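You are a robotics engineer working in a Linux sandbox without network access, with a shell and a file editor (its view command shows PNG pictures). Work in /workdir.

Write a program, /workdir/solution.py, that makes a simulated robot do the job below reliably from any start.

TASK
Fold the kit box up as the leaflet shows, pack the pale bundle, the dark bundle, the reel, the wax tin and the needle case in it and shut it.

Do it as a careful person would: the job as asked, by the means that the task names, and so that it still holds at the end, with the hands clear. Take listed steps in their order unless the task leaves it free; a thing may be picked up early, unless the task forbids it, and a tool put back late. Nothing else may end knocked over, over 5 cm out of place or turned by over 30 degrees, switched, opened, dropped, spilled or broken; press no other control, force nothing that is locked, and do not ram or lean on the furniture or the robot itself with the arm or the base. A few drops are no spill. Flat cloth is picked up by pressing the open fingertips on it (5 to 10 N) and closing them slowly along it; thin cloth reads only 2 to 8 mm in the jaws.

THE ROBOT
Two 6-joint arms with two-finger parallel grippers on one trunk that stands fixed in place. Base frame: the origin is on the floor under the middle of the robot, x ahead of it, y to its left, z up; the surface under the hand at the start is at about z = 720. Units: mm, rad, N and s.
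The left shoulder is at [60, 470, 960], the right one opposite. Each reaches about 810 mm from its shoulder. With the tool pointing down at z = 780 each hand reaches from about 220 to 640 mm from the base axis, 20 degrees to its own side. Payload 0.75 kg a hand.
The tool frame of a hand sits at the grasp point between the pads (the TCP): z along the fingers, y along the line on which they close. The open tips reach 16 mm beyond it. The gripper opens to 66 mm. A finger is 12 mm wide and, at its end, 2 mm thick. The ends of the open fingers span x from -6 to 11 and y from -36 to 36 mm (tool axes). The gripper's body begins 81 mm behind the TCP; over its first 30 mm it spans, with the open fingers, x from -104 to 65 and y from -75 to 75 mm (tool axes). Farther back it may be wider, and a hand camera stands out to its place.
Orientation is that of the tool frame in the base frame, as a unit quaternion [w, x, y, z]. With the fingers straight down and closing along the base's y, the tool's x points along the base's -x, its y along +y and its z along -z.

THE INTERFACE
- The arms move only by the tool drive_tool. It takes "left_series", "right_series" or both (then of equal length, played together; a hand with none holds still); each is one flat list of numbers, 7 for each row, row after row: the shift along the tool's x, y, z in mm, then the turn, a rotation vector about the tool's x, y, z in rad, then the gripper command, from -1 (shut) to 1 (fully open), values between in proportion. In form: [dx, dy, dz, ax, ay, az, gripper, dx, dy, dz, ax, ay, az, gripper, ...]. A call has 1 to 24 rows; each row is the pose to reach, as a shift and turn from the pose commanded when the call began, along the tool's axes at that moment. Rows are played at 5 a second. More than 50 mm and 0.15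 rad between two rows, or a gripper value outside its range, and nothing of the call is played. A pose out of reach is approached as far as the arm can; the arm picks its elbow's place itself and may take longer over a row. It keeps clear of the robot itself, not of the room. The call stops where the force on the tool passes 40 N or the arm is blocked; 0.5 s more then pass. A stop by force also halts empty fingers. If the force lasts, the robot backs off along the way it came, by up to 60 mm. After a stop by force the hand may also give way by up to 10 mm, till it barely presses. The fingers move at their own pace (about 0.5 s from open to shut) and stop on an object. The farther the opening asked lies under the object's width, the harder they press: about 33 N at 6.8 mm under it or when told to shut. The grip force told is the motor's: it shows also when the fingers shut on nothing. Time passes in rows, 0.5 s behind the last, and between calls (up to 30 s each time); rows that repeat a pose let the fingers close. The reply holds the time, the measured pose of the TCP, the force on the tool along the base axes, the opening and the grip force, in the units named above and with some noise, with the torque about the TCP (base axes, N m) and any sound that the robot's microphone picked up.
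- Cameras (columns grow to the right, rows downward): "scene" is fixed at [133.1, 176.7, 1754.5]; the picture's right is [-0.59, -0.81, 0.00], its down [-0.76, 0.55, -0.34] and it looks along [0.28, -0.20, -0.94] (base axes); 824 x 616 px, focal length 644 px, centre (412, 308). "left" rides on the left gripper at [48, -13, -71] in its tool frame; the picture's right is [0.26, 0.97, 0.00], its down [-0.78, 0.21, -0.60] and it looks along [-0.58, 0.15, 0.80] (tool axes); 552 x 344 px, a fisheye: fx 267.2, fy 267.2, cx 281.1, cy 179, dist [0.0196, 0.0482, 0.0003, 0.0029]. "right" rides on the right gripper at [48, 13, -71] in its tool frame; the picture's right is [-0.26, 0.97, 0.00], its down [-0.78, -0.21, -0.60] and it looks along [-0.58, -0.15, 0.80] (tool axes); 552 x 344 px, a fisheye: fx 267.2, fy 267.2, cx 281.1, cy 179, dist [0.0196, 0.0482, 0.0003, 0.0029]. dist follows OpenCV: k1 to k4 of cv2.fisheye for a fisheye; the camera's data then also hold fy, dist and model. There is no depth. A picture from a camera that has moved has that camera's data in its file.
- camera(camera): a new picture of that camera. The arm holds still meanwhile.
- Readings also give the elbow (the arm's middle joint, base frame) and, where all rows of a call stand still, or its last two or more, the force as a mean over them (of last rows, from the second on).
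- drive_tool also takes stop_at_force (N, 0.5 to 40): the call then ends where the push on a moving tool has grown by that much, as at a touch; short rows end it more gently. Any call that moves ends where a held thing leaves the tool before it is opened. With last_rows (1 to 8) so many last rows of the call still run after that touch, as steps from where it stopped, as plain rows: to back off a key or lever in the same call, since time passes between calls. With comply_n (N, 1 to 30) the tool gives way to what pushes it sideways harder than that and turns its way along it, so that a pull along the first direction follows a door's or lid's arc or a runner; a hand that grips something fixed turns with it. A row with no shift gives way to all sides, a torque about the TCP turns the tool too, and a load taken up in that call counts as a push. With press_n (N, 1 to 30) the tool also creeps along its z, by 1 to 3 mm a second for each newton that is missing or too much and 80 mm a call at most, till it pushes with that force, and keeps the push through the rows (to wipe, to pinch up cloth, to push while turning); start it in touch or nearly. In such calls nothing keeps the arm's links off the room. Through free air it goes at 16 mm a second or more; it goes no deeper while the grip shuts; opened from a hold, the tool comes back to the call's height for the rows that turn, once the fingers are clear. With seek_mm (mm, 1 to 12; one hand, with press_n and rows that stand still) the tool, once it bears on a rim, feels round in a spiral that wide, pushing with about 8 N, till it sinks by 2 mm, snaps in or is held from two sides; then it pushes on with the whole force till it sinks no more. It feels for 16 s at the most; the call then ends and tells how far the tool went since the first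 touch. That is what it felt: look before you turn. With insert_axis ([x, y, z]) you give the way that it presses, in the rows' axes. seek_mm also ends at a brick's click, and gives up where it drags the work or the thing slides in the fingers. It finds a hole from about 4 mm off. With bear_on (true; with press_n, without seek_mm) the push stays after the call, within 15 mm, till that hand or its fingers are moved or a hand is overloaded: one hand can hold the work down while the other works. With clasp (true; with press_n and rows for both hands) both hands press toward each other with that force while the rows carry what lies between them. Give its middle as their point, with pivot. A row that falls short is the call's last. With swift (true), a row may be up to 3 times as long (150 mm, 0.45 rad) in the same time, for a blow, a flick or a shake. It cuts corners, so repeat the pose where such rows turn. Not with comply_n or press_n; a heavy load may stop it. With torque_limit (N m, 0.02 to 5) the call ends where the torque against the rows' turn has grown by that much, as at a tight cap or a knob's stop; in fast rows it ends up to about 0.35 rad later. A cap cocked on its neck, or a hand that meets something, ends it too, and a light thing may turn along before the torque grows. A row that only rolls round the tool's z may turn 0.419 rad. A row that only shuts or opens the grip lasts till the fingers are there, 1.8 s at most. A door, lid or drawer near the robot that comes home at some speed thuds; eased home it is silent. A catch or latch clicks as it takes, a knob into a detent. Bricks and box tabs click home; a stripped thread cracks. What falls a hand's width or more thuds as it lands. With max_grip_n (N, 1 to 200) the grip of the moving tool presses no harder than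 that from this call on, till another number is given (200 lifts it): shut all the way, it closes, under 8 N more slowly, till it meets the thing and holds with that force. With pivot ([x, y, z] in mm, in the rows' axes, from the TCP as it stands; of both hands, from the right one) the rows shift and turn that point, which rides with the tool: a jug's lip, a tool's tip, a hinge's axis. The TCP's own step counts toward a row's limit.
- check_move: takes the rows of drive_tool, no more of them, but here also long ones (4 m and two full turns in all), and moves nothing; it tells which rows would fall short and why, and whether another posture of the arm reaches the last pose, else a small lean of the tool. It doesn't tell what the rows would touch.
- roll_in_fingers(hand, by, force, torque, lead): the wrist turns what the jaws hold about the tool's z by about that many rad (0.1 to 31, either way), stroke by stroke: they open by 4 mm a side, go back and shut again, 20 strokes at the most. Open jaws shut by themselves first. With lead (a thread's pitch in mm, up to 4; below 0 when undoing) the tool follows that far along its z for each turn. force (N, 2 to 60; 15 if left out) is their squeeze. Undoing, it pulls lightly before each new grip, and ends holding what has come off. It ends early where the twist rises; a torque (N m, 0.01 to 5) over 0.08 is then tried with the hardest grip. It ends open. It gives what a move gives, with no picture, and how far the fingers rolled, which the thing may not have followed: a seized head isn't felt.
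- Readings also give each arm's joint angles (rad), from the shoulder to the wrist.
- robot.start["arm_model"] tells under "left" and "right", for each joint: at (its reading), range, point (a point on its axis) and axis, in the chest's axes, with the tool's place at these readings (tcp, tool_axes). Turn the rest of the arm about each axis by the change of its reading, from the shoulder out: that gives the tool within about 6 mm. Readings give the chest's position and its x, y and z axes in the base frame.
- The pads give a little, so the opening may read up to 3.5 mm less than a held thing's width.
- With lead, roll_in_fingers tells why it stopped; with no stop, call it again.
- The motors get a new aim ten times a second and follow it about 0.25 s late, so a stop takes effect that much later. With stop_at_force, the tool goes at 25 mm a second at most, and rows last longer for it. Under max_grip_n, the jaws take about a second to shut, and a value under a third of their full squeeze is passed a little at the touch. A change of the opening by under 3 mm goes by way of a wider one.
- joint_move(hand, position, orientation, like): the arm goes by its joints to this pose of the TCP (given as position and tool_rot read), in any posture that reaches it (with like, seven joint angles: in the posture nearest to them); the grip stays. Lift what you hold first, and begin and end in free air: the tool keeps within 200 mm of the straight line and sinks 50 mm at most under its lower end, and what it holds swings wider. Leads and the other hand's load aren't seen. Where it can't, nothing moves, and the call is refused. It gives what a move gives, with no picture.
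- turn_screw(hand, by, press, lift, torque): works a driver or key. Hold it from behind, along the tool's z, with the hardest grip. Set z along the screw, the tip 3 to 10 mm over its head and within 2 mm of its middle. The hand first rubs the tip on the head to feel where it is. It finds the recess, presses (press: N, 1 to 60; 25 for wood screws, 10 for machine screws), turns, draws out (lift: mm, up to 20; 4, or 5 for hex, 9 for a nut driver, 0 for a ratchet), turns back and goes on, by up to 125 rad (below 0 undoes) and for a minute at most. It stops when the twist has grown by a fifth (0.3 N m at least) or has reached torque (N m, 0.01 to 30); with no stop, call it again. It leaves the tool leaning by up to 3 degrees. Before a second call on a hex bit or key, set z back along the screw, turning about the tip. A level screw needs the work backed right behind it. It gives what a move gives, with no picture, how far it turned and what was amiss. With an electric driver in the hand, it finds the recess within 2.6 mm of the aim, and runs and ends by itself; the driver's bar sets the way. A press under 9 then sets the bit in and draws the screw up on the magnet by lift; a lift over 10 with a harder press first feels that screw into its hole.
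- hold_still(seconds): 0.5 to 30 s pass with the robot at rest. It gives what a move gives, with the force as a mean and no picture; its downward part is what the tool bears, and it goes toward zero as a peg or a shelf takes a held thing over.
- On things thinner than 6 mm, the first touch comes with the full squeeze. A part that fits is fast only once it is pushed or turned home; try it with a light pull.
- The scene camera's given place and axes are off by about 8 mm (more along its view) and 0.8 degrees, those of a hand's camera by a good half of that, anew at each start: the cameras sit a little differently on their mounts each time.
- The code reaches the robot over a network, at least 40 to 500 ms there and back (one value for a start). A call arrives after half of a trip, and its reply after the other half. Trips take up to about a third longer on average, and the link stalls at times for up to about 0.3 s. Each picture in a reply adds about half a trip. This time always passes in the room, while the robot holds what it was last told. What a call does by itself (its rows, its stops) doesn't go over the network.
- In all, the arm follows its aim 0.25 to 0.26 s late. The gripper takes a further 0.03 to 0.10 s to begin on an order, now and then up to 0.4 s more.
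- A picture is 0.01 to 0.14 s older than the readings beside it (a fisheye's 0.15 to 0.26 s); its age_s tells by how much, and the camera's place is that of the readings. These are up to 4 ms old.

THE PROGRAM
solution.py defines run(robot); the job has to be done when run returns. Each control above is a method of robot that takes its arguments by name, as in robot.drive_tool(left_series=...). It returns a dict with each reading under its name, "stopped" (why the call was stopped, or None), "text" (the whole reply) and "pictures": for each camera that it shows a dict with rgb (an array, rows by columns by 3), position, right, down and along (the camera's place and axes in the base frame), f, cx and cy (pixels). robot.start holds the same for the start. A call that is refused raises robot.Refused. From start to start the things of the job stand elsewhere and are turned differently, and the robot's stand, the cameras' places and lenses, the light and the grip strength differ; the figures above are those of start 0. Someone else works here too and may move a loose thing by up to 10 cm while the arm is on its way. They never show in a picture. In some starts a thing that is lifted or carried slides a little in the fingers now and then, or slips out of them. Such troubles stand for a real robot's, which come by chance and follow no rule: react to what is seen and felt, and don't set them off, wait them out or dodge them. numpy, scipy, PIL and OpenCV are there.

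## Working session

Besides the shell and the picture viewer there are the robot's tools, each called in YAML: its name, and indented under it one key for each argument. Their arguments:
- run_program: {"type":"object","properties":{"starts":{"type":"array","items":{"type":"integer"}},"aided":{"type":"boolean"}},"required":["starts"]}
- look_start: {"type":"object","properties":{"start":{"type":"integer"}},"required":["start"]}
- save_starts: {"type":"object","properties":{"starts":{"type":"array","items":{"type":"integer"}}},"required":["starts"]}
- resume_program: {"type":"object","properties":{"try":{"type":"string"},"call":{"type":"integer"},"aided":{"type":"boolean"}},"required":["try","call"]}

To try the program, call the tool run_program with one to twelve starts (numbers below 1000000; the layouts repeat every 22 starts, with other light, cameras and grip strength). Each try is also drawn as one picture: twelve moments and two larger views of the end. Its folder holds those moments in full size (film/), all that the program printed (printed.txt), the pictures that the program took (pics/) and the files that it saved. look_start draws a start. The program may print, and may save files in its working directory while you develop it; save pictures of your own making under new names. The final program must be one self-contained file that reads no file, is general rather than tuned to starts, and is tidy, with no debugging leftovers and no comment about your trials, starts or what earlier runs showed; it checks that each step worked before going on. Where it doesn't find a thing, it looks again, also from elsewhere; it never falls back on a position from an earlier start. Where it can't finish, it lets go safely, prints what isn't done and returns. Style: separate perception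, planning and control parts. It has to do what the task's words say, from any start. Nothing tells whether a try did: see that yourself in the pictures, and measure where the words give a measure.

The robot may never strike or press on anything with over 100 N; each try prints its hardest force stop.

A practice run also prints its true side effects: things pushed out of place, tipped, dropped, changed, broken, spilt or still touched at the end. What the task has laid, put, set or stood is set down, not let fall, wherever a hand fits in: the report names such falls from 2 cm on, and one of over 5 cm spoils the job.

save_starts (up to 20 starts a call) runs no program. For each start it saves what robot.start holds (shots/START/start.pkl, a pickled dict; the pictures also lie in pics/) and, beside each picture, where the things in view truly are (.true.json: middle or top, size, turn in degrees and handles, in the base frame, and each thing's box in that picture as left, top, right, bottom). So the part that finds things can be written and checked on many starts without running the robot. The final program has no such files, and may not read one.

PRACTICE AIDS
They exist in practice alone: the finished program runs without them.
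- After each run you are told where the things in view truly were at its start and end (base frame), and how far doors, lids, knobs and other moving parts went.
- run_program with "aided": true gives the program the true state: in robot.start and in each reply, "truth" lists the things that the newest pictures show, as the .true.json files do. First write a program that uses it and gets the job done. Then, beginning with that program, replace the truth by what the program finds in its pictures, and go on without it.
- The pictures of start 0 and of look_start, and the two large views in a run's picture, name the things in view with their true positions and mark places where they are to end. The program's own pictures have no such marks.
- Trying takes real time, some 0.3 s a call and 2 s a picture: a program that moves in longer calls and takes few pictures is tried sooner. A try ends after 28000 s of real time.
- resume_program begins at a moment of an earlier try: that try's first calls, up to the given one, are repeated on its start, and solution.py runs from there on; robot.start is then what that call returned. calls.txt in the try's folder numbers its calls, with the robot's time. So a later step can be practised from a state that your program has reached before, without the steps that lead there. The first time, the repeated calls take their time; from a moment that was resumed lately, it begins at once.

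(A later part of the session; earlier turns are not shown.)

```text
truly, parts that move: kit box left lid wing turns from 90 (shut) to 0 (open) degrees: 0 at the start, 0 to 163 on the way, 94.3 at the end; kit box lid turns from 90 (shut) to 0 (open) degrees: 0 at the start, -1.4 to 94.6 on the way, 94.6 at the end; kit box left back ear turns from 90 (shut) to 0 (open) degrees: 0 at the start, -32.8 to 172 on the way, 89.5 at the end; kit box back wall turns from 90 (shut) to 0 (open) degrees: -0 at the start, -1.1 to 90.7 on the way, 87.7 at the end; kit box lid flap turns from 90 (shut) to 0 (open) degrees: 0 at the start, 0 to 114.8 on the way, 85.1 at the end; kit box left side turns from 90 (shut) to 0 (open) degrees: -0 at the start, -0 to 148 on the way, 89.6 at the end; kit box left front ear turns from 90 (shut) to 0 (open) degrees: -0 at the start, -32.8 to 165.5 on the way, 89.6 at the end; kit box right lid wing turns from 90 (shut) to 0 (open) degrees: 0 at the start, 0 to 167.2 on the way, 96.7 at the end
Setback (fold wing -1): a move was cut short: stopped in row 1 (right hand): the force on the tool passed its limit at 40 N (the readings are from after the stop); the commanded pose is now the measured one

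start 335: the program ran to its end; ended at 3240 s after 1424 calls; force stops 0; side effects: none; picture: runs/046_start335/film.png
truly, at the start (base frame, mm): kit box middle [475.0, -52.0, 721.0], turned 24.0 degrees; pale bundle middle [389.0, 328.0, 732.0], turned 11.0 degrees; kit box inside top [474.0, -51.0, 723.0], turned 24.0 degrees; dark bundle middle [582.0, 304.0, 732.0], turned -165.0 degrees; reel middle [395.0, -303.0, 732.0], turned -8.0 degrees; wax tin middle [578.0, -300.0, 730.0], turned 66.0 degrees; needle case middle [624.0, -420.0, 729.0], turned -153.0 degrees; kit box left back ear middle [331.0, 5.0, 721.0], turned to 0.0 degrees (shut 90.0, open 0.0); kit box left lid wing middle [295.0, 110.0, 721.0], turned to 0.0 degrees (shut 90.0, open 0.0); kit box back wall middle [429.0, 50.0, 721.0], turned to -0.0 degrees (shut 90.0, open 0.0); kit box lid middle [384.0, 147.0, 721.0], turned to 0.0 degrees (shut 90.0, open 0.0); kit box left side middle [378.0, -97.0, 721.0], turned to -0.0 degrees (shut 90.0, open 0.0); kit box left front ear middle [424.0, -199.0, 721.0], turned to -0.0 degrees (shut 90.0, open 0.0); kit box lid flap middle [342.0, 241.0, 721.0], turned to 0.0 degrees (shut 90.0, open 0.0); kit box right lid wing middle [471.0, 191.0, 721.0], turned to 0.0 degrees (shut 90.0, open 0.0); kit box right back ear middle [526.0, 94.0, 721.0], turned to 0.0 degrees (shut 90.0, open 0.0)
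truly, at the end (base frame, mm): kit box middle [390.0, -54.0, 721.0], turned 1.0 degrees; kit box inside top [390.0, -52.0, 723.0], turned 1.0 degrees; kit box wall top middle [391.0, -137.0, 773.0], turned to 90.4 degrees (shut 90.0, open 0.0); kit box front wall middle [391.0, -140.0, 747.0], turned to 89.4 degrees (shut 90.0, open 0.0); kit box inner wall middle [391.0, -133.0, 747.0], turned to 88.8 degrees (shut 90.0, open 0.0); gift tray middle [450.0, 585.0, 734.0], turned -90.0 degrees; kit box lid flap middle [391.0, -129.0, 745.0], turned to 85.7 degrees (shut 90.0, open 0.0); pale slat middle [463.0, -606.0, 748.0], turned -90.0 degrees; pale slat middle [463.0, -658.0, 748.0], turned -89.0 degrees; kit box lid middle [390.0, -47.0, 769.0], turned to 94.1 degrees (shut 90.0, open 0.0); kit box left side middle [308.0, -54.0, 747.0], turned to 89.6 degrees (shut 90.0, open 0.0); kit box left lid wing middle [313.0, -50.0, 749.0], turned to 89.6 degrees (shut 90.0, open 0.0); kit box back wall middle [389.0, 34.0, 747.0], turned to 88.2 degrees (shut 90.0, open 0.0); pale slat middle [463.0, -710.0, 748.0], turned -92.0 degrees; kit box right lid wing middle [464.0, -49.0, 749.0], turned to 97.0 degrees (shut 90.0, open 0.0); kit box right side middle [472.0, -53.0, 747.0], turned to 89.6 degrees (shut 90.0, open 0.0)
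truly, parts that move: kit box left back ear turns from 90 (shut) to 0 (open) degrees: 0 at the start, -29.7 to 172 on the way, 90.1 at the end; kit box left lid wing turns from 90 (shut) to 0 (open) degrees: 0 at the start, 0 to 154.2 on the way, 89.6 at the end; kit box back wall turns from 90 (shut) to 0 (open) degrees: -0 at the start, -0.5 to 90.7 on the way, 88.2 at the end; kit box lid turns from 90 (shut) to 0 (open) degrees: 0 at the start, -0.3 to 94.1 on the way, 94.1 at the end; kit box left side turns from 90 (shut) to 0 (open) degrees: -0 at the start, -0 to 147.3 on the way, 89.6 at the end; kit box left front ear turns from 90 (shut) to 0 (open) degrees: -0 at the start, -29.7 to 166.4 on the way, 89.6 at the end; kit box lid flap turns from 90 (shut) to 0 (open) degrees: 0 at the start, 0 to 116.2 on the way, 85.7 at the end; kit box right lid wing turns from 90 (shut) to 0 (open) degrees: 0 at the start, 0 to 167.2 on the way, 97 at the end
Setback (fold wing -1): the card's edge did not come up
Setback (fold wing -1): the card's edge did not come up
Setback (pack the reel): the reel is not in the jaws

start 337: the program ran to its end; ended at 1993 s after 1020 calls; force stops 0; side effects: none; picture: runs/046_start337/film.png
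truly, at the start (base frame, mm): kit box middle [447.0, -69.0, 722.0], turned 5.0 degrees; pale bundle middle [726.0, 309.0, 732.0], turned 5.0 degrees; kit box inside top [447.0, -67.0, 723.0], turned 5.0 degrees; dark bundle middle [612.0, 300.0, 732.0], turned 97.0 degrees; reel middle [710.0, -340.0, 732.0], turned 141.0 degrees; wax tin middle [363.0, -347.0, 730.0], turned -54.0 degrees; needle case middle [579.0, -380.0, 729.0], turned -164.0 degrees; kit box left front ear middle [350.0, -190.0, 722.0], turned to -0.0 degrees (shut 90.0, open 0.0); kit box inner wall middle [461.0, -238.0, 722.0], turned to -0.0 degrees (shut 90.0, open 0.0); kit box wall top middle [459.0, -209.0, 722.0], turned to -0.0 degrees (shut 90.0, open 0.0); kit box front wall middle [456.0, -180.0, 722.0], turned to -0.0 degrees (shut 90.0, open 0.0); kit box left side middle [340.0, -78.0, 722.0], turned to -0.0 degrees (shut 90.0, open 0.0); kit box right front ear middle [563.0, -172.0, 722.0], turned to -0.0 degrees (shut 90.0, open 0.0); kit box left back ear middle [331.0, 34.0, 722.0], turned to -0.0 degrees (shut 90.0, open 0.0); kit box left lid wing middle [331.0, 145.0, 722.0], turned to -0.0 degrees (shut 90.0, open 0.0); kit box back wall middle [437.0, 43.0, 722.0], turned to -0.0 degrees (shut 90.0, open 0.0)
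truly, at the end (base frame, mm): kit box middle [388.0, -50.0, 721.0], turned -1.0 degrees; kit box inside top [388.0, -48.0, 723.0], turned -1.0 degrees; kit box wall top middle [386.0, -134.0, 773.0], turned to 90.4 degrees (shut 90.0, open 0.0); gift tray middle [500.0, 535.0, 734.0], turned -90.0 degrees; kit box front wall middle [386.0, -137.0, 747.0], turned to 89.4 degrees (shut 90.0, open 0.0); kit box inner wall middle [386.0, -130.0, 747.0], turned to 88.8 degrees (shut 90.0, open 0.0); kit box lid flap middle [386.0, -125.0, 745.0], turned to 85.1 degrees (shut 90.0, open 0.0); pale slat middle [513.0, -656.0, 748.0], turned -90.0 degrees; kit box lid middle [388.0, -43.0, 769.0], turned to 94.6 degrees (shut 90.0, open 0.0); kit box left side middle [306.0, -48.0, 747.0], turned to 89.7 degrees (shut 90.0, open 0.0); kit box left lid wing middle [311.0, -44.0, 749.0], turned to 90.0 degrees (shut 90.0, open 0.0); kit box back wall middle [390.0, 37.0, 747.0], turned to 87.7 degrees (shut 90.0, open 0.0); kit box right side middle [470.0, -52.0, 747.0], turned to 89.6 degrees (shut 90.0, open 0.0); kit box right lid wing middle [463.0, -47.0, 749.0], turned to 97.0 degrees (shut 90.0, open 0.0); pale slat middle [513.0, -708.0, 748.0], turned -89.0 degrees
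truly, parts that move: kit box left front ear turns from 90 (shut) to 0 (open) degrees: -0 at the start, -40.2 to 167 on the way, 89.6 at the end; kit box inner wall turns from 90 (shut) to 0 (open) degrees: -0 at the start, -1.4 to 109.1 on the way, 88.8 at the end; kit box wall top turns from 90 (shut) to 0 (open) degrees: -0 at the start, -0.9 to 97 on the way, 90.4 at the end; kit box front wall turns from 90 (shut) to 0 (open) degrees: -0 at the start, -0 to 90.5 on the way, 89.4 at the end; kit box left side turns from 90 (shut) to 0 (open) degrees: -0 at the start, -0 to 149.7 on the way, 89.7 at the end; kit box right front ear turns from 90 (shut) to 0 (open) degrees: -0 at the start, -37.1 to 166.5 on the way, 89.6 at the end; kit box left back ear turns from 90 (shut) to 0 (open) degrees: -0 at the start, -40.2 to 172 on the way, 89.5 at the end; kit box left lid wing turns from 90 (shut) to 0 (open) degrees: -0 at the start, -0 to 156.6 on the way, 90 at the end
Setback (fold side -1): the card's edge did not come up

start 338: the program ran to its end; ended at 2216 s after 1044 calls; force stops 0; side effects: none; picture: runs/046_start338/film.png
truly, at the start (base frame, mm): kit box middle [409.0, 28.0, 722.0], turned 28.0 degrees; pale bundle middle [406.0, 515.0, 732.0], turned 154.0 degrees; kit box inside top [408.0, 29.0, 723.0], turned 28.0 degrees; dark bundle middle [456.0, 402.0, 732.0], turned 76.0 degrees; reel middle [312.0, -204.0, 732.0], turned 7.0 degrees; wax tin middle [556.0, -225.0, 730.0], turned 81.0 degrees; needle case middle [424.0, -249.0, 729.0], turned -127.0 degrees; kit box left front ear middle [368.0, -122.0, 722.0], turned to -0.0 degrees (shut 90.0, open 0.0); kit box left side middle [315.0, -23.0, 722.0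], turned to -0.0 degrees (shut 90.0, open 0.0); kit box back wall middle [356.0, 127.0, 722.0], turned to -0.0 degrees (shut 90.0, open 0.0); kit box lid middle [305.0, 221.0, 722.0], turned to 0.0 degrees (shut 90.0, open 0.0); kit box front wall middle [462.0, -71.0, 722.0], turned to -0.0 degrees (shut 90.0, open 0.0); kit box wall top middle [476.0, -97.0, 722.0], turned to -0.0 degrees (shut 90.0, open 0.0); kit box left back ear middle [262.0, 76.0, 722.0], turned to -0.0 degrees (shut 90.0, open 0.0); kit box left lid wing middle [218.0, 178.0, 722.0], turned to -0.0 degrees (shut 90.0, open 0.0); kit box inner wall middle [489.0, -122.0, 722.0], turned to -0.0 degrees (shut 90.0, open 0.0)
truly, at the end (base frame, mm): kit box middle [385.0, -51.0, 721.0], turned 1.0 degrees; kit box inside top [384.0, -50.0, 723.0], turned 1.0 degrees; pale slat middle [463.0, -506.0, 748.0], turned -90.0 degrees; pale slat middle [463.0, -558.0, 748.0], turned -89.0 degrees; kit box wall top middle [386.0, -135.0, 772.0], turned to 90.6 degrees (shut 90.0, open 0.0); kit box front wall middle [386.0, -138.0, 747.0], turned to 89.4 degrees (shut 90.0, open 0.0); kit box inner wall middle [385.0, -131.0, 747.0], turned to 88.6 degrees (shut 90.0, open 0.0); kit box lid flap middle [385.0, -126.0, 745.0], turned to 85.1 degrees (shut 90.0, open 0.0); pale slat middle [463.0, -610.0, 748.0], turned -92.0 degrees; kit box lid middle [384.0, -44.0, 769.0], turned to 94.6 degrees (shut 90.0, open 0.0); dark slat middle [635.0, -506.0, 748.0], turned -88.0 degrees; kit box left side middle [303.0, -52.0, 747.0], turned to 89.6 degrees (shut 90.0, open 0.0); kit box left lid wing middle [309.0, -48.0, 749.0], turned to 93.6 degrees (shut 90.0, open 0.0); gift tray middle [450.0,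 685.0, 734.0], turned -90.0 degrees; kit box back wall middle [383.0, 36.0, 747.0], turned to 87.7 degrees (shut 90.0, open 0.0); kit box left back ear middle [330.0, 32.0, 747.0], turned to 89.5 degrees (shut 90.0, open 0.0)
truly, parts that move: kit box left front ear turns from 90 (shut) to 0 (open) degrees: -0 at the start, -32.6 to 165 on the way, 89.6 at the end; kit box left side turns from 90 (shut) to 0 (open) degrees: -0 at the start, -0 to 147.9 on the way, 89.6 at the end; kit box back wall turns from 90 (shut) to 0 (open) degrees: -0 at the start, -0.2 to 90.7 on the way, 87.7 at the end; kit box lid turns from 90 (shut) to 0 (open) degrees: 0 at the start, -1.3 to 94.6 on the way, 94.6 at the end; kit box front wall turns from 90 (shut) to 0 (open) degrees: -0 at the start, -0 to 90.5 on the way, 89.4 at the end; kit box wall top turns from 90 (shut) to 0 (open) degrees: -0 at the start, -0.2 to 97.5 on the way, 90.6 at the end; kit box left back ear turns from 90 (shut) to 0 (open) degrees: -0 at the start, -32.5 to 172 on the way, 89.5 at the end; kit box left lid wing turns from 90 (shut) to 0 (open) degrees: -0 at the start, -0 to 161.8 on the way, 93.6 at the end

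start 340: the program ran to its end; ended at 2039 s after 1008 calls; force stops 0; side effects: none; picture: runs/046_start340/film.png
truly, at the start (base frame, mm): kit box middle [455.0, -10.0, 722.0], turned 22.0 degrees; pale bundle middle [590.0, 184.0, 732.0], turned 34.0 degrees; kit box inside top [454.0, -8.0, 723.0], turned 22.0 degrees; dark bundle middle [572.0, 327.0, 732.0], turned -18.0 degrees; reel middle [695.0, -396.0, 732.0], turned 131.0 degrees; wax tin middle [375.0, -395.0, 730.0], turned -15.0 degrees; needle case middle [537.0, -303.0, 729.0], turned -127.0 degrees; kit box left front ear middle [398.0, -154.0, 722.0], turned to -0.0 degrees (shut 90.0, open 0.0); kit box inner wall middle [519.0, -167.0, 722.0], turned to -0.0 degrees (shut 90.0, open 0.0); kit box left back ear middle [313.0, 53.0, 722.0], turned to -0.0 degrees (shut 90.0, open 0.0); kit box wall top middle [508.0, -140.0, 722.0], turned to -0.0 degrees (shut 90.0, open 0.0); kit box left lid wing middle [280.0, 159.0, 722.0], turned to -0.0 degrees (shut 90.0, open 0.0); kit box back wall middle [412.0, 94.0, 722.0], turned to -0.0 degrees (shut 90.0, open 0.0); kit box lid middle [371.0, 193.0, 722.0], turned to 0.0 degrees (shut 90.0, open 0.0); kit box front wall middle [497.0, -114.0, 722.0], turned to -0.0 degrees (shut 90.0, open 0.0); kit box left side middle [355.0, -50.0, 722.0], turned to -0.0 degrees (shut 90.0, open 0.0)
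truly, at the end (base frame, mm): kit box middle [387.0, -48.0, 721.0], turned -1.0 degrees; kit box inside top [387.0, -47.0, 723.0], turned -1.0 degrees; gift tray middle [450.0, 485.0, 734.0], turned -90.0 degrees; kit box wall top middle [386.0, -132.0, 773.0], turned to 88.8 degrees (shut 90.0, open 0.0); kit box front wall middle [386.0, -135.0, 747.0], turned to 89.4 degrees (shut 90.0, open 0.0); kit box inner wall middle [386.0, -128.0, 747.0], turned to 90.4 degrees (shut 90.0, open 0.0); kit box lid middle [387.0, -41.0, 769.0], turned to 94.5 degrees (shut 90.0, open 0.0); kit box left side middle [305.0, -47.0, 747.0], turned to 89.6 degrees (shut 90.0, open 0.0); kit box left lid wing middle [311.0, -43.0, 749.0], turned to 91.5 degrees (shut 90.0, open 0.0); kit box left back ear middle [335.0, 36.0, 747.0], turned to 89.7 degrees (shut 90.0, open 0.0); kit box back wall middle [388.0, 39.0, 747.0], turned to 87.8 degrees (shut 90.0, open 0.0); kit box right side middle [469.0, -49.0, 747.0], turned to 89.6 degrees (shut 90.0, open 0.0); kit box right lid wing middle [461.0, -45.0, 749.0], turned to 97.2 degrees (shut 90.0, open 0.0); pale slat middle [463.0, -706.0, 748.0], turned -90.0 degrees; pale slat middle [463.0, -758.0, 748.0], turned -89.0 degrees
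truly, parts that move: kit box left front ear turns from 90 (shut) to 0 (open) degrees: -0 at the start, -27.9 to 168 on the way, 89.6 at the end; kit box inner wall turns from 90 (shut) to 0 (open) degrees: -0 at the start, -0.7 to 109 on the way, 90.4 at the end; kit box left back ear turns from 90 (shut) to 0 (open) degrees: -0 at the start, -27.9 to 172 on the way, 89.7 at the end; kit box wall top turns from 90 (shut) to 0 (open) degrees: -0 at the start, -0.6 to 97 on the way, 88.8 at the end; kit box left lid wing turns from 90 (shut) to 0 (open) degrees: -0 at the start, -0 to 159.1 on the way, 91.5 at the end; kit box back wall turns from 90 (shut) to 0 (open) degrees: -0 at the start, -1.6 to 90.7 on the way, 87.8 at the end; kit box lid turns from 90 (shut) to 0 (open) degrees: 0 at the start, -1.4 to 94.5 on the way, 94.5 at the end; kit box front wall turns from 90 (shut) to 0 (open) degrees: -0 at the start, -0 to 90.8 on the way, 89.4 at the end
Setback (fold back ear +1): a move was cut short: stopped in row 5 (left hand): the held thing left the tool; the commanded pose is now the measured one

start 341: the program ran to its end; ended at 2217 s after 994 calls; force stops 0; side effects: none; picture: runs/046_start341/film.png
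truly, at the start (base frame, mm): kit box middle [384.0, -204.0, 722.0], turned 15.0 degrees; pale bundle middle [672.0, 260.0, 732.0], turned 154.0 degrees; kit box inside top [383.0, -202.0, 723.0], turned 15.0 degrees; dark bundle middle [674.0, 152.0, 732.0], turned 51.0 degrees; reel middle [601.0, -469.0, 732.0], turned -61.0 degrees; wax tin middle [552.0, -379.0, 730.0], turned 15.0 degrees; needle case middle [485.0, -468.0, 729.0], turned 104.0 degrees; kit box inner wall middle [427.0, -368.0, 722.0], turned to -0.0 degrees (shut 90.0, open 0.0); kit box wall top middle [420.0, -341.0, 722.0], turned to -0.0 degrees (shut 90.0, open 0.0); kit box front wall middle [412.0, -313.0, 722.0], turned to 0.0 degrees (shut 90.0, open 0.0); kit box left front ear middle [309.0, -340.0, 721.0], turned to -0.0 degrees (shut 90.0, open 0.0); gift tray middle [450.0, 485.0, 734.0], turned -90.0 degrees; kit box right front ear middle [516.0, -285.0, 721.0], turned to -0.0 degrees (shut 90.0, open 0.0); kit box left side middle [280.0, -232.0, 722.0], turned to -0.0 degrees (shut 90.0, open 0.0); kit box right side middle [487.0, -177.0, 722.0], turned to -0.0 degrees (shut 90.0, open 0.0); pale slat middle [463.0, -706.0, 748.0], turned -90.0 degrees
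truly, at the end (base frame, mm): kit box middle [376.0, -49.0, 721.0], turned -2.0 degrees; kit box inside top [376.0, -47.0, 723.0], turned -2.0 degrees; gift tray middle [450.0, 485.0, 734.0], turned -90.0 degrees; kit box wall top middle [373.0, -132.0, 773.0], turned to 89.8 degrees (shut 90.0, open 0.0); kit box front wall middle [373.0, -136.0, 747.0], turned to 89.4 degrees (shut 90.0, open 0.0); kit box inner wall middle [374.0, -129.0, 747.0], turned to 89.4 degrees (shut 90.0, open 0.0); kit box lid middle [376.0, -42.0, 769.0], turned to 94.6 degrees (shut 90.0, open 0.0); kit box left side middle [294.0, -47.0, 747.0], turned to 89.9 degrees (shut 90.0, open 0.0); kit box left lid wing middle [301.0, -42.0, 749.0], turned to 94.6 degrees (shut 90.0, open 0.0); kit box back wall middle [378.0, 39.0, 747.0], turned to 87.7 degrees (shut 90.0, open 0.0); pale slat middle [463.0, -706.0, 748.0], turned -90.0 degrees; kit box right side middle [457.0, -51.0, 747.0], turned to 89.6 degrees (shut 90.0, open 0.0); kit box right lid wing middle [450.0, -46.0, 749.0], turned to 97.3 degrees (shut 90.0, open 0.0); pale slat middle [463.0, -758.0, 748.0], turned -89.0 degrees
truly, parts that move: kit box inner wall turns from 90 (shut) to 0 (open) degrees: -0 at the start, -0 to 108.8 on the way, 89.4 at the end; kit box wall top turns from 90 (shut) to 0 (open) degrees: -0 at the start, -0 to 97 on the way, 89.8 at the end; kit box front wall turns from 90 (shut) to 0 (open) degrees: 0 at the start, 0 to 90.5 on the way, 89.4 at the end; kit box left front ear turns from 90 (shut) to 0 (open) degrees: -0 at the start, -60 to 165 on the way, 89.6 at the end; kit box right front ear turns from 90 (shut) to 0 (open) degrees: -0 at the start, -28 to 164.4 on the way,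 89.6 at the end; kit box left side turns from 90 (shut) to 0 (open) degrees: -0 at the start, -0 to 155.2 on the way, 89.9 at the end; kit box right side turns from 90 (shut) to 0 (open) degrees: -0 at the start, -0 to 146.9 on the way, 89.6 at the end; kit box left back ear turns from 90 (shut) to 0 (open) degrees: -0 at the start, -59.9 to 172 on the way, 89.5 at the end

start 343: the program ran to its end; ended at 1972 s after 988 calls; force stops 0; side effects: none; picture: runs/046_start343/film.png
truly, at the start (base frame, mm): kit box middle [479.0, -29.0, 721.0], turned 11.0 degrees; pale bundle middle [573.0, 300.0, 732.0], turned -73.0 degrees; kit box inside top [479.0, -27.0, 723.0], turned 11.0 degrees; dark bundle middle [463.0, 393.0, 732.0], turned -102.0 degrees; reel middle [625.0, -388.0, 732.0], turned 42.0 degrees; wax tin middle [649.0, -262.0, 730.0], turned -130.0 degrees; needle case middle [340.0, -301.0, 729.0], turned -179.0 degrees; kit box left lid wing middle [342.0, 171.0, 721.0], turned to 0.0 degrees (shut 90.0, open 0.0); kit box lid middle [437.0, 186.0, 721.0], turned to 0.0 degrees (shut 90.0, open 0.0); kit box left back ear middle [353.0, 60.0, 721.0], turned to 0.0 degrees (shut 90.0, open 0.0); kit box back wall middle [458.0, 81.0, 721.0], turned to -0.0 degrees (shut 90.0, open 0.0); kit box lid flap middle [418.0, 287.0, 721.0], turned to 0.0 degrees (shut 90.0, open 0.0); kit box left front ear middle [396.0, -160.0, 721.0], turned to -0.0 degrees (shut 90.0, open 0.0); kit box right lid wing middle [532.0, 208.0, 721.0], turned to 0.0 degrees (shut 90.0, open 0.0); kit box inner wall middle [512.0, -195.0, 721.0], turned to -0.0 degrees (shut 90.0, open 0.0); kit box wall top middle [506.0, -168.0, 721.0],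 turned to -0.0 degrees (shut 90.0, open 0.0)
truly, at the end (base frame, mm): kit box middle [380.0, -52.0, 721.0], turned -1.0 degrees; kit box inside top [380.0, -51.0, 723.0], turned -1.0 degrees; kit box wall top middle [378.0, -136.0, 773.0], turned to 89.0 degrees (shut 90.0, open 0.0); kit box front wall middle [378.0, -139.0, 747.0], turned to 89.4 degrees (shut 90.0, open 0.0); kit box inner wall middle [379.0, -132.0, 747.0], turned to 90.2 degrees (shut 90.0, open 0.0); gift tray middle [450.0, 585.0, 734.0], turned -90.0 degrees; kit box lid flap middle [379.0, -127.0, 745.0], turned to 85.1 degrees (shut 90.0, open 0.0); pale slat middle [463.0, -606.0, 748.0], turned -90.0 degrees; pale slat middle [463.0, -658.0, 748.0], turned -89.0 degrees; kit box lid middle [380.0, -45.0, 769.0], turned to 94.6 degrees (shut 90.0, open 0.0); kit box left side middle [298.0, -51.0, 747.0], turned to 89.6 degrees (shut 90.0, open 0.0); kit box left lid wing middle [303.0, -46.0, 749.0], turned to 91.0 degrees (shut 90.0, open 0.0); kit box back wall middle [381.0, 35.0, 747.0], turned to 87.7 degrees (shut 90.0, open 0.0); kit box right side middle [461.0, -54.0, 747.0], turned to 89.6 degrees (shut 90.0, open 0.0); kit box right lid wing middle [455.0, -49.0, 749.0], turned to 96.3 degrees (shut 90.0, open 0.0); pale slat middle [463.0, -710.0, 748.0], turned -92.0 degrees
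truly, parts that move: kit box left lid wing turns from 90 (shut) to 0 (open) degrees: 0 at the start, 0 to 158.2 on the way, 91 at the end; kit box lid turns from 90 (shut) to 0 (open) degrees: 0 at the start, -1.5 to 94.6 on the way, 94.6 at the end; kit box left back ear turns from 90 (shut) to 0 (open) degrees: 0 at the start, -34.3 to 172 on the way, 89.5 at the end; kit box back wall turns from 90 (shut) to 0 (open) degrees: -0 at the start, -0.9 to 90.7 on the way, 87.7 at the end; kit box lid flap turns from 90 (shut) to 0 (open) degrees: 0 at the start, 0 to 115.3 on the way, 85.1 at the end; kit box left front ear turns from 90 (shut) to 0 (open) degrees: -0 at the start, -34.4 to 167.1 on the way, 89.6 at the end; kit box right lid wing turns from 90 (shut) to 0 (open) degrees: 0 at the start, 0 to 167.4 on the way, 96.3 at the end; kit box inner wall turns from 90 (shut) to 0 (open) degrees: -0 at the start, -0.2 to 108.7 on the way, 90.2 at the end

start 345: the program ran to its end; ended at 2574 s after 1202 calls; force stops 0; side effects: none; picture: runs/046_start345/film.png
truly, at the start (base frame, mm): kit box middle [423.0, -22.0, 721.0], turned -12.0 degrees; pale bundle middle [467.0, 399.0, 732.0], turned -169.0 degrees; kit box inside top [423.0, -20.0, 723.0], turned -12.0 degrees; dark bundle middle [532.0, 443.0, 732.0], turned -21.0 degrees; reel middle [463.0, -301.0, 732.0], turned -7.0 degrees; wax tin middle [310.0, -220.0, 730.0], turned 170.0 degrees; needle case middle [333.0, -311.0, 729.0], turned -82.0 degrees; kit box left front ear middle [295.0, -110.0, 721.0], turned to -0.0 degrees (shut 90.0, open 0.0); kit box wall top middle [393.0, -160.0, 721.0], turned to -0.0 degrees (shut 90.0, open 0.0); kit box front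 wall middle [399.0, -132.0, 721.0], turned to -0.0 degrees (shut 90.0, open 0.0); kit box inner wall middle [388.0, -188.0, 721.0], turned to -0.0 degrees (shut 90.0, open 0.0); kit box left back ear middle [341.0, 110.0, 721.0], turned to 0.0 degrees (shut 90.0, open 0.0); kit box left side middle [318.0, 0.0, 721.0], turned to -0.0 degrees (shut 90.0, open 0.0); kit box left lid wing middle [374.0, 216.0, 721.0], turned to 0.0 degrees (shut 90.0, open 0.0); kit box right front ear middle [504.0, -154.0, 721.0], turned to -0.0 degrees (shut 90.0, open 0.0); kit box back wall middle [446.0, 88.0, 721.0], turned to -0.0 degrees (shut 90.0, open 0.0)
truly, at the end (base frame, mm): kit box middle [388.0, -52.0, 721.0], turned 1.0 degrees; kit box inside top [388.0, -50.0, 723.0], turned 1.0 degrees; pale slat middle [463.0, -556.0, 748.0], turned -90.0 degrees; kit box wall top middle [390.0, -135.0, 773.0], turned to 89.8 degrees (shut 90.0, open 0.0); kit box front wall middle [390.0, -139.0, 747.0], turned to 89.4 degrees (shut 90.0, open 0.0); kit box inner wall middle [390.0, -132.0, 747.0], turned to 89.4 degrees (shut 90.0, open 0.0); pale slat middle [463.0, -608.0, 748.0], turned -89.0 degrees; gift tray middle [450.0, 635.0, 734.0], turned -90.0 degrees; pale slat middle [463.0, -660.0, 748.0], turned -92.0 degrees; kit box lid middle [388.0, -45.0, 769.0], turned to 94.5 degrees (shut 90.0, open 0.0); kit box left side middle [307.0, -53.0, 747.0], turned to 89.6 degrees (shut 90.0, open 0.0); kit box left lid wing middle [312.0, -49.0, 749.0], turned to 90.8 degrees (shut 90.0, open 0.0); kit box back wall middle [387.0, 36.0, 747.0], turned to 87.8 degrees (shut 90.0, open 0.0); dark slat middle [635.0, -556.0, 748.0], turned -88.0 degrees; kit box right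 side middle [470.0, -51.0, 747.0], turned to 89.6 degrees (shut 90.0, open 0.0); kit box right lid wing middle [464.0, -46.0, 749.0], turned to 94.1 degrees (shut 90.0, open 0.0)
truly, parts that move: kit box left front ear turns from 90 (shut) to 0 (open) degrees: -0 at the start, -36.1 to 165.1 on the way, 89.6 at the end; kit box wall top turns from 90 (shut) to 0 (open) degrees: -0 at the start, -0.6 to 96.9 on the way, 89.8 at the end; kit box front wall turns from 90 (shut) to 0 (open) degrees: -0 at the start, -0 to 90.6 on the way, 89.4 at the end; kit box inner wall turns from 90 (shut) to 0 (open) degrees: -0 at the start, -0.6 to 108.8 on the way, 89.4 at the end; kit box left back ear turns from 90 (shut) to 0 (open) degrees: 0 at the start, -36.1 to 172 on the way, 89.6 at the end; kit box left side turns from 90 (shut) to 0 (open) degrees: -0 at the start, -0 to 148.8 on the way, 89.6 at the end; kit box left lid wing turns from 90 (shut) to 0 (open) degrees: 0 at the start, 0 to 157.8 on the way, 90.8 at the end; kit box right front ear turns from 90 (shut) to 0 (open) degrees: -0 at the start, -15.4 to 164.9 on the way, 89.6 at the end
Setback (pack the needle case): the needle case is not where it was
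Setback (pack the needle case): the needle case is not where it was
Setback (pack the needle case): the needle case is not where it was
Setback (pack the needle case): the needle case is not where it was
Setback (pack the needle case): the needle case is not where it was
Setback (pack the needle case): the needle case is not where it was

start 348: the program ran to its end; ended at 2400 s after 1041 calls; force stops 0; side effects: none; picture: runs/046_start348/film.png
truly, at the start (base frame, mm): kit box middle [465.0, -100.0, 721.0], turned -3.0 degrees; pale bundle middle [586.0, 299.0, 732.0], turned -19.0 degrees; kit box inside top [465.0, -98.0, 723.0], turned -3.0 degrees; dark bundle middle [437.0, 289.0, 732.0], turned -81.0 degrees; reel middle [645.0, -357.0, 732.0], turned -29.0 degrees; wax tin middle [450.0, -421.0, 730.0], turned -131.0 degrees; needle case middle [368.0, -326.0, 729.0], turned -17.0 degrees; kit box left back ear middle [364.0, 17.0, 721.0], turned to 0.0 degrees (shut 90.0, open 0.0); kit box left front ear middle [353.0, -207.0, 721.0], turned to -0.0 degrees (shut 90.0, open 0.0); kit box inner wall middle [457.0, -269.0, 721.0], turned to -0.0 degrees (shut 90.0, open 0.0); kit box left lid wing middle [380.0, 127.0, 721.0], turned to 0.0 degrees (shut 90.0, open 0.0); kit box wall top middle [458.0, -241.0, 721.0], turned to -0.0 degrees (shut 90.0, open 0.0); kit box front wall middle [460.0, -212.0, 721.0], turned to -0.0 degrees (shut 90.0, open 0.0); kit box back wall middle [471.0, 12.0, 721.0], turned to -0.0 degrees (shut 90.0, open 0.0); kit box left side middle [358.0, -94.0, 721.0], turned to -0.0 degrees (shut 90.0, open 0.0); kit box lid middle [476.0, 119.0, 721.0], turned to 0.0 degrees (shut 90.0,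 open 0.0)
truly, at the end (base frame, mm): kit box middle [374.0, -36.0, 721.0], turned 0.0 degrees; kit box inside top [374.0, -34.0, 723.0], turned 0.0 degrees; kit box wall top middle [374.0, -120.0, 773.0], turned to 90.2 degrees (shut 90.0, open 0.0); gift tray middle [500.0, 535.0, 734.0], turned -90.0 degrees; kit box front wall middle [374.0, -123.0, 747.0], turned to 89.4 degrees (shut 90.0, open 0.0); kit box inner wall middle [374.0, -116.0, 747.0], turned to 89.0 degrees (shut 90.0, open 0.0); pale slat middle [513.0, -656.0, 748.0], turned -90.0 degrees; kit box back wall middle [374.0, 51.0, 747.0], turned to 87.8 degrees (shut 90.0, open 0.0); kit box lid middle [374.0, -29.0, 769.0], turned to 94.5 degrees (shut 90.0, open 0.0); kit box left side middle [292.0, -36.0, 747.0], turned to 89.8 degrees (shut 90.0, open 0.0); kit box left lid wing middle [298.0, -32.0, 749.0], turned to 94.1 degrees (shut 90.0, open 0.0); kit box right side middle [455.0, -36.0, 747.0], turned to 89.6 degrees (shut 90.0, open 0.0); kit box right lid wing middle [448.0, -32.0, 749.0], turned to 97.6 degrees (shut 90.0, open 0.0); pale slat middle [513.0, -708.0, 748.0], turned -89.0 degrees
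truly, parts that move: kit box left back ear turns from 90 (shut) to 0 (open) degrees: 0 at the start, -49.2 to 172 on the way, 89.6 at the end; kit box left front ear turns from 90 (shut) to 0 (open) degrees: -0 at the start, -49.2 to 166.3 on the way, 89.6 at the end; kit box inner wall turns from 90 (shut) to 0 (open) degrees: -0 at the start, -0 to 109.3 on the way, 89 at the end; kit box left lid wing turns from 90 (shut) to 0 (open) degrees: 0 at the start, 0 to 161.7 on the way, 94.1 at the end; kit box wall top turns from 90 (shut) to 0 (open) degrees: -0 at the start, -0 to 97.1 on the way, 90.2 at the end; kit box front wall turns from 90 (shut) to 0 (open) degrees: -0 at the start, -0 to 90.8 on the way, 89.4 at the end; kit box back wall turns from 90 (shut) to 0 (open) degrees: -0 at the start, -1.7 to 90.8 on the way, 87.8 at the end; kit box left side turns from 90 (shut) to 0 (open) degrees: -0 at the start, -0 to 152.1 on the way, 89.8 at the end
Setback (fold back ear +1): a move was cut short: stopped in row 6 (left hand): the held thing left the tool; the commanded pose is now the measured one

start 349: the program ran to its end; ended at 2114 s after 1078 calls; force stops 0; side effects: none; picture: runs/046_start349/film.png
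truly, at the start (base frame, mm): kit box middle [460.0, -165.0, 721.0], turned 15.0 degrees; pale bundle middle [346.0, 221.0, 732.0], turned 169.0 degrees; kit box inside top [459.0, -163.0, 723.0], turned 15.0 degrees; dark bundle middle [506.0, 198.0, 732.0], turned -105.0 degrees; reel middle [749.0, -333.0, 732.0], turned -77.0 degrees; wax tin middle [444.0, -417.0, 730.0], turned 30.0 degrees; needle case middle [310.0, -334.0, 729.0], turned -74.0 degrees; kit box left front ear middle [385.0, -301.0, 721.0], turned to -0.0 degrees (shut 90.0, open 0.0); kit box wall top middle [495.0, -302.0, 721.0], turned to -0.0 degrees (shut 90.0, open 0.0); kit box inner wall middle [503.0, -329.0, 721.0], turned to -0.0 degrees (shut 90.0, open 0.0); kit box front wall middle [488.0, -274.0, 721.0], turned to -0.0 degrees (shut 90.0, open 0.0); kit box left lid wing middle [310.0, 26.0, 721.0], turned to 0.0 degrees (shut 90.0, open 0.0); kit box lid middle [404.0, 47.0, 721.0], turned to 0.0 degrees (shut 90.0, open 0.0); kit box left side middle [356.0, -192.0, 721.0], turned to -0.0 degrees (shut 90.0, open 0.0); kit box left back ear middle [328.0, -84.0, 721.0], turned to 0.0 degrees (shut 90.0, open 0.0); kit box back wall middle [431.0, -56.0, 721.0], turned to -0.0 degrees (shut 90.0, open 0.0)
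truly, at the end (base frame, mm): kit box inside top [384.0, -55.0, 723.0], turned 1.0 degrees; gift tray middle [450.0, 485.0, 734.0], turned -90.0 degrees; kit box wall top middle [385.0, -140.0, 773.0], turned to 90.3 degrees (shut 90.0, open 0.0); kit box front wall middle [385.0, -144.0, 747.0], turned to 89.4 degrees (shut 90.0, open 0.0); kit box inner wall middle [385.0, -136.0, 747.0], turned to 88.9 degrees (shut 90.0, open 0.0); kit box lid middle [384.0, -50.0, 769.0], turned to 94.4 degrees (shut 90.0, open 0.0); kit box left side middle [303.0, -58.0, 747.0], turned to 89.7 degrees (shut 90.0, open 0.0); kit box left lid wing middle [308.0, -53.0, 749.0], turned to 92.0 degrees (shut 90.0, open 0.0); pale slat middle [463.0, -706.0, 748.0], turned -90.0 degrees; kit box back wall middle [383.0, 31.0, 747.0], turned to 87.9 degrees (shut 90.0, open 0.0); kit box right lid wing middle [459.0, -52.0, 749.0], turned to 97.0 degrees (shut 90.0, open 0.0); kit box right side middle [466.0, -56.0, 747.0], turned to 89.7 degrees (shut 90.0, open 0.0); pale slat middle [463.0, -758.0, 748.0], turned -89.0 degrees
truly, parts that move: kit box left front ear turns from 90 (shut) to 0 (open) degrees: -0 at the start, -37.3 to 165.6 on the way, 89.6 at the end; kit box wall top turns from 90 (shut) to 0 (open) degrees: -0 at the start, -2.6 to 97.5 on the way, 90.3 at the end; kit box inner wall turns from 90 (shut) to 0 (open) degrees: -0 at the start, -3 to 109.1 on the way, 88.9 at the end; kit box front wall turns from 90 (shut) to 0 (open) degrees: -0 at the start, -0 to 90.5 on the way, 89.4 at the end; kit box left lid wing turns from 90 (shut) to 0 (open) degrees: 0 at the start, 0 to 159.7 on the way, 92 at the end; kit box lid turns from 90 (shut) to 0 (open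) degrees: 0 at the start, -1.4 to 94.4 on the way, 94.4 at the end; kit box left side turns from 90 (shut) to 0 (open) degrees: -0 at the start, -0 to 149 on the way, 89.7 at the end; kit box left back ear turns from 90 (shut) to 0 (open) degrees: 0 at the start, -37.3 to 172 on the way, 90 at the end
Setback (fold back ear -1): a move was cut short: stopped in row 5 (left hand): the held thing left the tool; the commanded pose is now the measured one
```

```bash
cd /workdir; for s in 331 332 334 335 337 338 340 341 343 345 348 349; do echo $s $(tail -1 runs/046_start$s/log.txt); done; awk '/== pack the needle case 1/,0' runs/046_start331/log.txt | cut -c1-190 | head -75
```

```text
331 TROUBLE shut the lid
332 DONE t=2204
334 DONE t=2170
335 DONE t=3239
337 DONE t=1992
338 DONE t=2215
340 DONE t=2038
341 DONE t=2216
343 DONE t=1972
345 DONE t=2573
348 DONE t=2399
349 DONE t=2113
== pack the needle case 1 t=2263 #986
  thing needle case [ 281.  -295.8  210. ] 0.0
    right ease 1 lean 0 width 22 [ 281.  -295.8  210. ] -> [384.6 -20.8 271. ]
    carry      r [-108.  -246.3   42.7] lag [ 0.5 -0.3  0.7] F [2 1 4] w 45.9 #990 
    carry      r [-108.9 -245.8    7.9] lag [-0.3  0.2 -0.1] F [-4 -2  4] w 45.9 #992 
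    carry      r [-108.1 -245.6    7.8] lag [ 0.4  0.4 -0.2] F [-3 -2  4] w 20.7 #993 
    carry      r [-1.4 24.6 41.1] lag [-1.4 -2.4 -1.4] F [-6 -7  4] w 20.7 #995 
    carry      r [ 1.7 27.5 11.1] lag [1.7 0.5 0.6] F [ -9 -10   8] w 20.7 #1000 
    carry      r [ 2.  28.1  9.4] lag [ 2.   1.1 -1.1] F [3 3 1] w 27.9 #1001 
    carry      r [  0.5  26.5 103.8] lag [ 0.5 -0.5  1.3] F [ 7  9 -4] w 66.0 #1002 
  thing needle case [386.3 -20.6 270. ] 2.5 local [ 1.8 27.2]
== fold back ear -1 2 t=2302 #1005
    team 5/10 gap 43 cpu 5
    press      r [-81.3 -22.4  34.3] lag [1.3 2.  0.8] F [-3 -3  5] w 2.0 #1012 
    press      r [-81.3 -22.4  34.3] lag [1.3 2.  0.8] F [-5 -3 12] w 2.0 #1013 
    press      r [-80.5 -22.   34. ] lag [0.7 0.4 0. ] F [-6 -8 32] w 2.0 #1014 
    left Style(lean=-25, flip=1) holder lean 40.0 [-81.3 -22.4  34. ]
    fold_ear   l [-76.4  90.8  31.1] lag [ 0.9  1.2 -0.6] F [-5  6  3] w 58.1 | H [ 1.8  1.2 -0.1] #1021 
    fold_ear   l [-77.3  70.4  32.1] lag [-0.3  0.1  0.3] F [-5  6  4] w 59.2 | H [ 1.8  1.1 -0.4] #1022 
    fold_ear   l [-80.2  54.9  31.9] lag [1.5 1.4 0.2] F [-4  9  4] w 50.0 | H [ 1.8  1.2 -0.4] #1023 
    fold_ear   l [-69.1  53.6  31.3] lag [ 9.5 10.7 -0.5] F [-5 16 13] w 21.4 | H [ 2.3  0.7 -0.5] #1024 
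    fold_ear   l [-78.8  97.6  31.5] lag [ 0.1  0.7 -0.3] F [ 6 -9 -7] w 55.4 | H [ 1.9  1.2 -0.5] #1025 
    let_go     r [-78.7 -20.9  31.2] lag [ 0.2 -0.  -2.6] F [-3 -2  2] w 40.1 #1028 
## t=2381 #1039 [388.3 -45.7   0.7] front=90 ridge=90 inner=90 back=19 flap=53 sL=90 feL=90 beL=91 wL=95 sR=90 feR=90 beR=102 wR=95
== shut the lid 1 t=2381 #1039
    press      r [ -0.4 -81.2  55.7] lag [-0.4  1.9  2. ] F [-9 -7 21] w 0.0 #1046 
    press      r [  0.  -81.   55.5] lag [0.5 0.2 0.2] F [-9 -7 28] w 0.0 #1047 
    shut_lid   l [ -1.6 284.8  23.3] lag [-1.6 -2.1  2. ] F [-4  2  4] w 0.0 | H [0.8 0.5 0.2] #1054 
    shut_lid   l [  0.9 274.7  56.7] lag [ 0.9 -1.8  1.4] F [ 6 -1 -6] w 0.0 | H [0.9 0.6 0.2] #1055 
    shut_lid   l [ -2.6 247.8 104.5] lag [-2.6 -1.6  0.6] F [ 0  2 -6] w 0.0 | H [0.9 0.6 0.2] #1056 
    shut_lid   l [ -3.2 206.9 144.5] lag [-3.2 -2.1 -0.4] F [ 2  0 -6] w 0.0 | H [1.  0.6 0.1] #1057 
    shut_lid   l [ -3.6 149.5 172.9] lag [-3.6 -1.9 -0.1] F [-6  6  1] w 0.0 | H [1.1 0.6 0.1] #1058 
    shut_lid   l [ -3.5 101.3 171. ] lag [-3.5 -1.5 -0. ] F [-7  6  1] w 0.0 | H [1.1 0.6 0.1] #1059 
    shut_lid   l [ -2.8  60.6 157. ] lag [-2.8 -1.3  0.6] F [-6  7  2] w 0.0 | H [1.2 0.7 0.1] #1060 
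    shut_lid   l [ -2.4  39.8 138. ] lag [-2.4 -1.   1.1] F [-6  7  4] w 0.0 | H [1.3 0.7 0.1] #1061 
    shut_lid   l [ -2.8  28.  117. ] lag [-2.8 -1.6  0.7] F [-8  8  3] w 0.0 | H [1.3 0.7 0.1] #1062 
    shut_lid   l [ -2.7  18.7 104.9] lag [-2.7 -1.5  0.8] F [-6  7  3] w 0.0 | H [1.4 0.7 0.1] #1063 
    shut_lid   r [  -0.  -129.3   62.8] lag [-0.  -1.2 -0.9] F [ 7  4 -7] w 0.0 | H [-2.8 -1.8  0.5] #1064 
    shut_lid   l [-2.7  7.7 83.6] lag [-2.7 -0.6  0.4] F [-6  8  4] w 0.0 #1065 
    _tuck_flap r [  -0.6 -121.3   58.7] lag [-0.6 -0.  -0.8] F [-6 -4  2] w 0.0 | H [-2.7 -0.7  0.1] #1066 
    _tuck_flap r [   0.4 -104.1   62.5] lag [ 0.4 -0.8 -0.5] F [-6 -6  1] w 0.0 | H [-2.6 -1.3 -1.8] #1071 
    _tuck_flap r [   1.4 -100.5   59.5] lag [ 1.4 -5.2 -3.5] F [-9 -8 -1] w 0.0 | H [-1.9 -1.4 -1.5] #1072 
    _tuck_flap r [  2.6 -94.6  58.5] lag [ 2.6 -7.3 -4.5] F [ -6 -12  -2] w 0.0 | H [-0.7 -1.   0.1] #1073 
    _tuck_flap r [ -0.2 -78.2  61.2] lag [-0.2  1.1 -1.8] F [-4 -9 -2] w 0.0 | H [-0.3 -1.8  3.7] #1074 
    _tuck_flap r [ -3.5 -72.7  62.3] lag [-3.5  6.6 -0.7] F [-4 -6 -2] w 0.0 | H [-0.7 -1.5  2.1] #1075 
    _tuck_flap r [ -7.3 -73.7  53.9] lag [-7.3  5.6 -1.6] F [-1 -3 13] w 0.0 | H [-1.3 -0.6 -2.5] #1076 
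    _tuck_flap l [-1.3  5.8 78.7] lag [-1.3 -0.2  2.2] F [-8 13 11] w 0.0 | H [-8.5  5.8 -3.8] #1077 
    _tuck_flap l [-1.1  3.9 78.4] lag [-1.1 -0.4  8.8] F [-9 14 18] w 0.0 | H [-8.2  5.5 -3.9] #1078 
    _tuck_flap r [  -6.4 -144.1   81.7] lag [ 1.9 -0.3  0.2] F [ 7  4 -5] w 0.0 | H [-0.6 -2.3  9. ] #1079 
    _let_lid_u l [  2.  148.4 163.5] lag [ 2.  -0.7  0.6] F [ 8 -6 -4] w 0.0 #1080 
>> Setback (shut the lid): the flap does not go in behind the front wall
    _back_off  l [  2.3 149.4 164.2] lag [ 0.3  1.1 -1.3] F [ 0  0 -6] w 24.1 #1081 
    _back_off  l [  3.1 178.3 210.1] lag [1.6 0.5 0.5] F [ 7 -5 -2] w 24.1 #1082 
    _back_off  r [  -7.2 -144.6   83.8] lag [ 0.1 -0.2 -0.3] F [ 0  0 -7] w 24.1 #1083 
    _back_off  r [  -5.7 -161.6  136.4] lag [ 0.9 -0.4 -0.1] F [ 0  1 -6] w 24.1 #1084 
## t=2488 #1095 [392.3 -47.9   0.4] front=90 ridge=90 inner=90 back=51 lid=42 flap=62 sL=90 feL=90 beL=91 wL=95 sR=90 feR=90 beR=102 wR=100
== shut the lid 2 t=2488 #1095
    press      r [  2.1 -82.3  56.6] lag [2.1 0.8 2.9] F [-6 -5 18] w 0.0 #1102 
    press      r [  9.6 -84.2  55.4] lag [ 7.4 -1.9 -0.8] F [-2 -4 23] w 0.0 #1103 
    shut_lid   l [ -6.6 120.3  48. ] lag [-6.6 -7.1  3. ] F [-7  6  5] w 0.0 | H [ 7.9 -3.  -2.4] #1109 
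    shut_lid   l [ -6.4 111.3  53.6] lag [-6.4 -6.3  1.1] F [ 1  0 -7] w 0.0 | H [ 7.9 -3.  -2.5] #1110 
    shut_lid   l [ -5.6 100.4  58.6] lag [-5.6 -6.   0.9] F [-9  7  3] w 0.0 | H [ 8.  -3.  -2.5] #1111 
    shut_lid   l [-5.3 90.2 60.1] lag [-5.3 -4.2 -0.4] F [-6  7  3] w 0.0 | H [ 8.  -3.  -2.5] #1112 
    shut_lid   l [-4.4 80.5 59.3] lag [-4.4 -1.5 -1.5] F [-9  9  4] w 0.0 | H [ 8.  -3.  -2.5] #1113 
    shut_lid   l [-1.9 60.6 72.5] lag [-1.9  0.  -2. ] F [-7  8  3] w 0.0 | H [ 8.  -3.1 -2.6] #1114 
    shut_lid   l [-2.4 39.4 87.1] lag [-2.4 -1.3 -2.5] F [-7  8  2] w 0.0 | H [ 8.  -3.1 -2.6] #1115 
    shut_lid   l [ -3.2  19.2 102.4] lag [-3.2 -1.5 -2.2] F [-8  9  1] w 0.0 | H [ 8.  -3.1 -2.7] #1116 
    shut_lid   r [   1.6 -129.8   62.7] lag [ 1.6 -1.7 -1. ] F [ 8  3 -7] w 0.0 | H [-3.7 -1.9 -2. ] #1117 
    shut_lid   l [-2.1  7.2 83.4] lag [-2.1 -1.   0.6] F [-7  8  3] w 0.0 #1118 
    _tuck_flap r [   0.8 -120.2   59.5] lag [0.8 1.1 0. ] F [-9 -4  3] w 0.0 | H [-2.1 -1.2  0.3] #1119 
    _tuck_flap r [  -1.2 -101.1   62.7] lag [-1.2  2.2 -0.3] F [-10  -5   3] w 0.0 | H [-1.  -1.8  0.1] #1121 
    _tuck_flap r [  0.7 -97.8  60.1] lag [ 0.7 -2.5 -2.8] F [-11  -9   0] w 0.0 | H [-0.2 -0.3 -0.9] #1122 
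    _tuck_flap r [  1.6 -91.3  59.1] lag [ 1.6 -4.  -3.9] F [-11 -10  -2] w 0.0 | H [ 0.7 -1.   1.2] #1123 
    _tuck_flap r [ -3.4 -72.5  61.7] lag [-3.4  6.8 -1.3] F [-7 -7 -1] w 0.0 | H [-0.2 -1.9  2. ] #1124 
    _tuck_flap r [ -3.7 -72.3  62.1] lag [-3.7  7.  -0.9] F [-6 -6 -1] w 0.0 | H [-0.2 -1.9  1.9] #1125 
```

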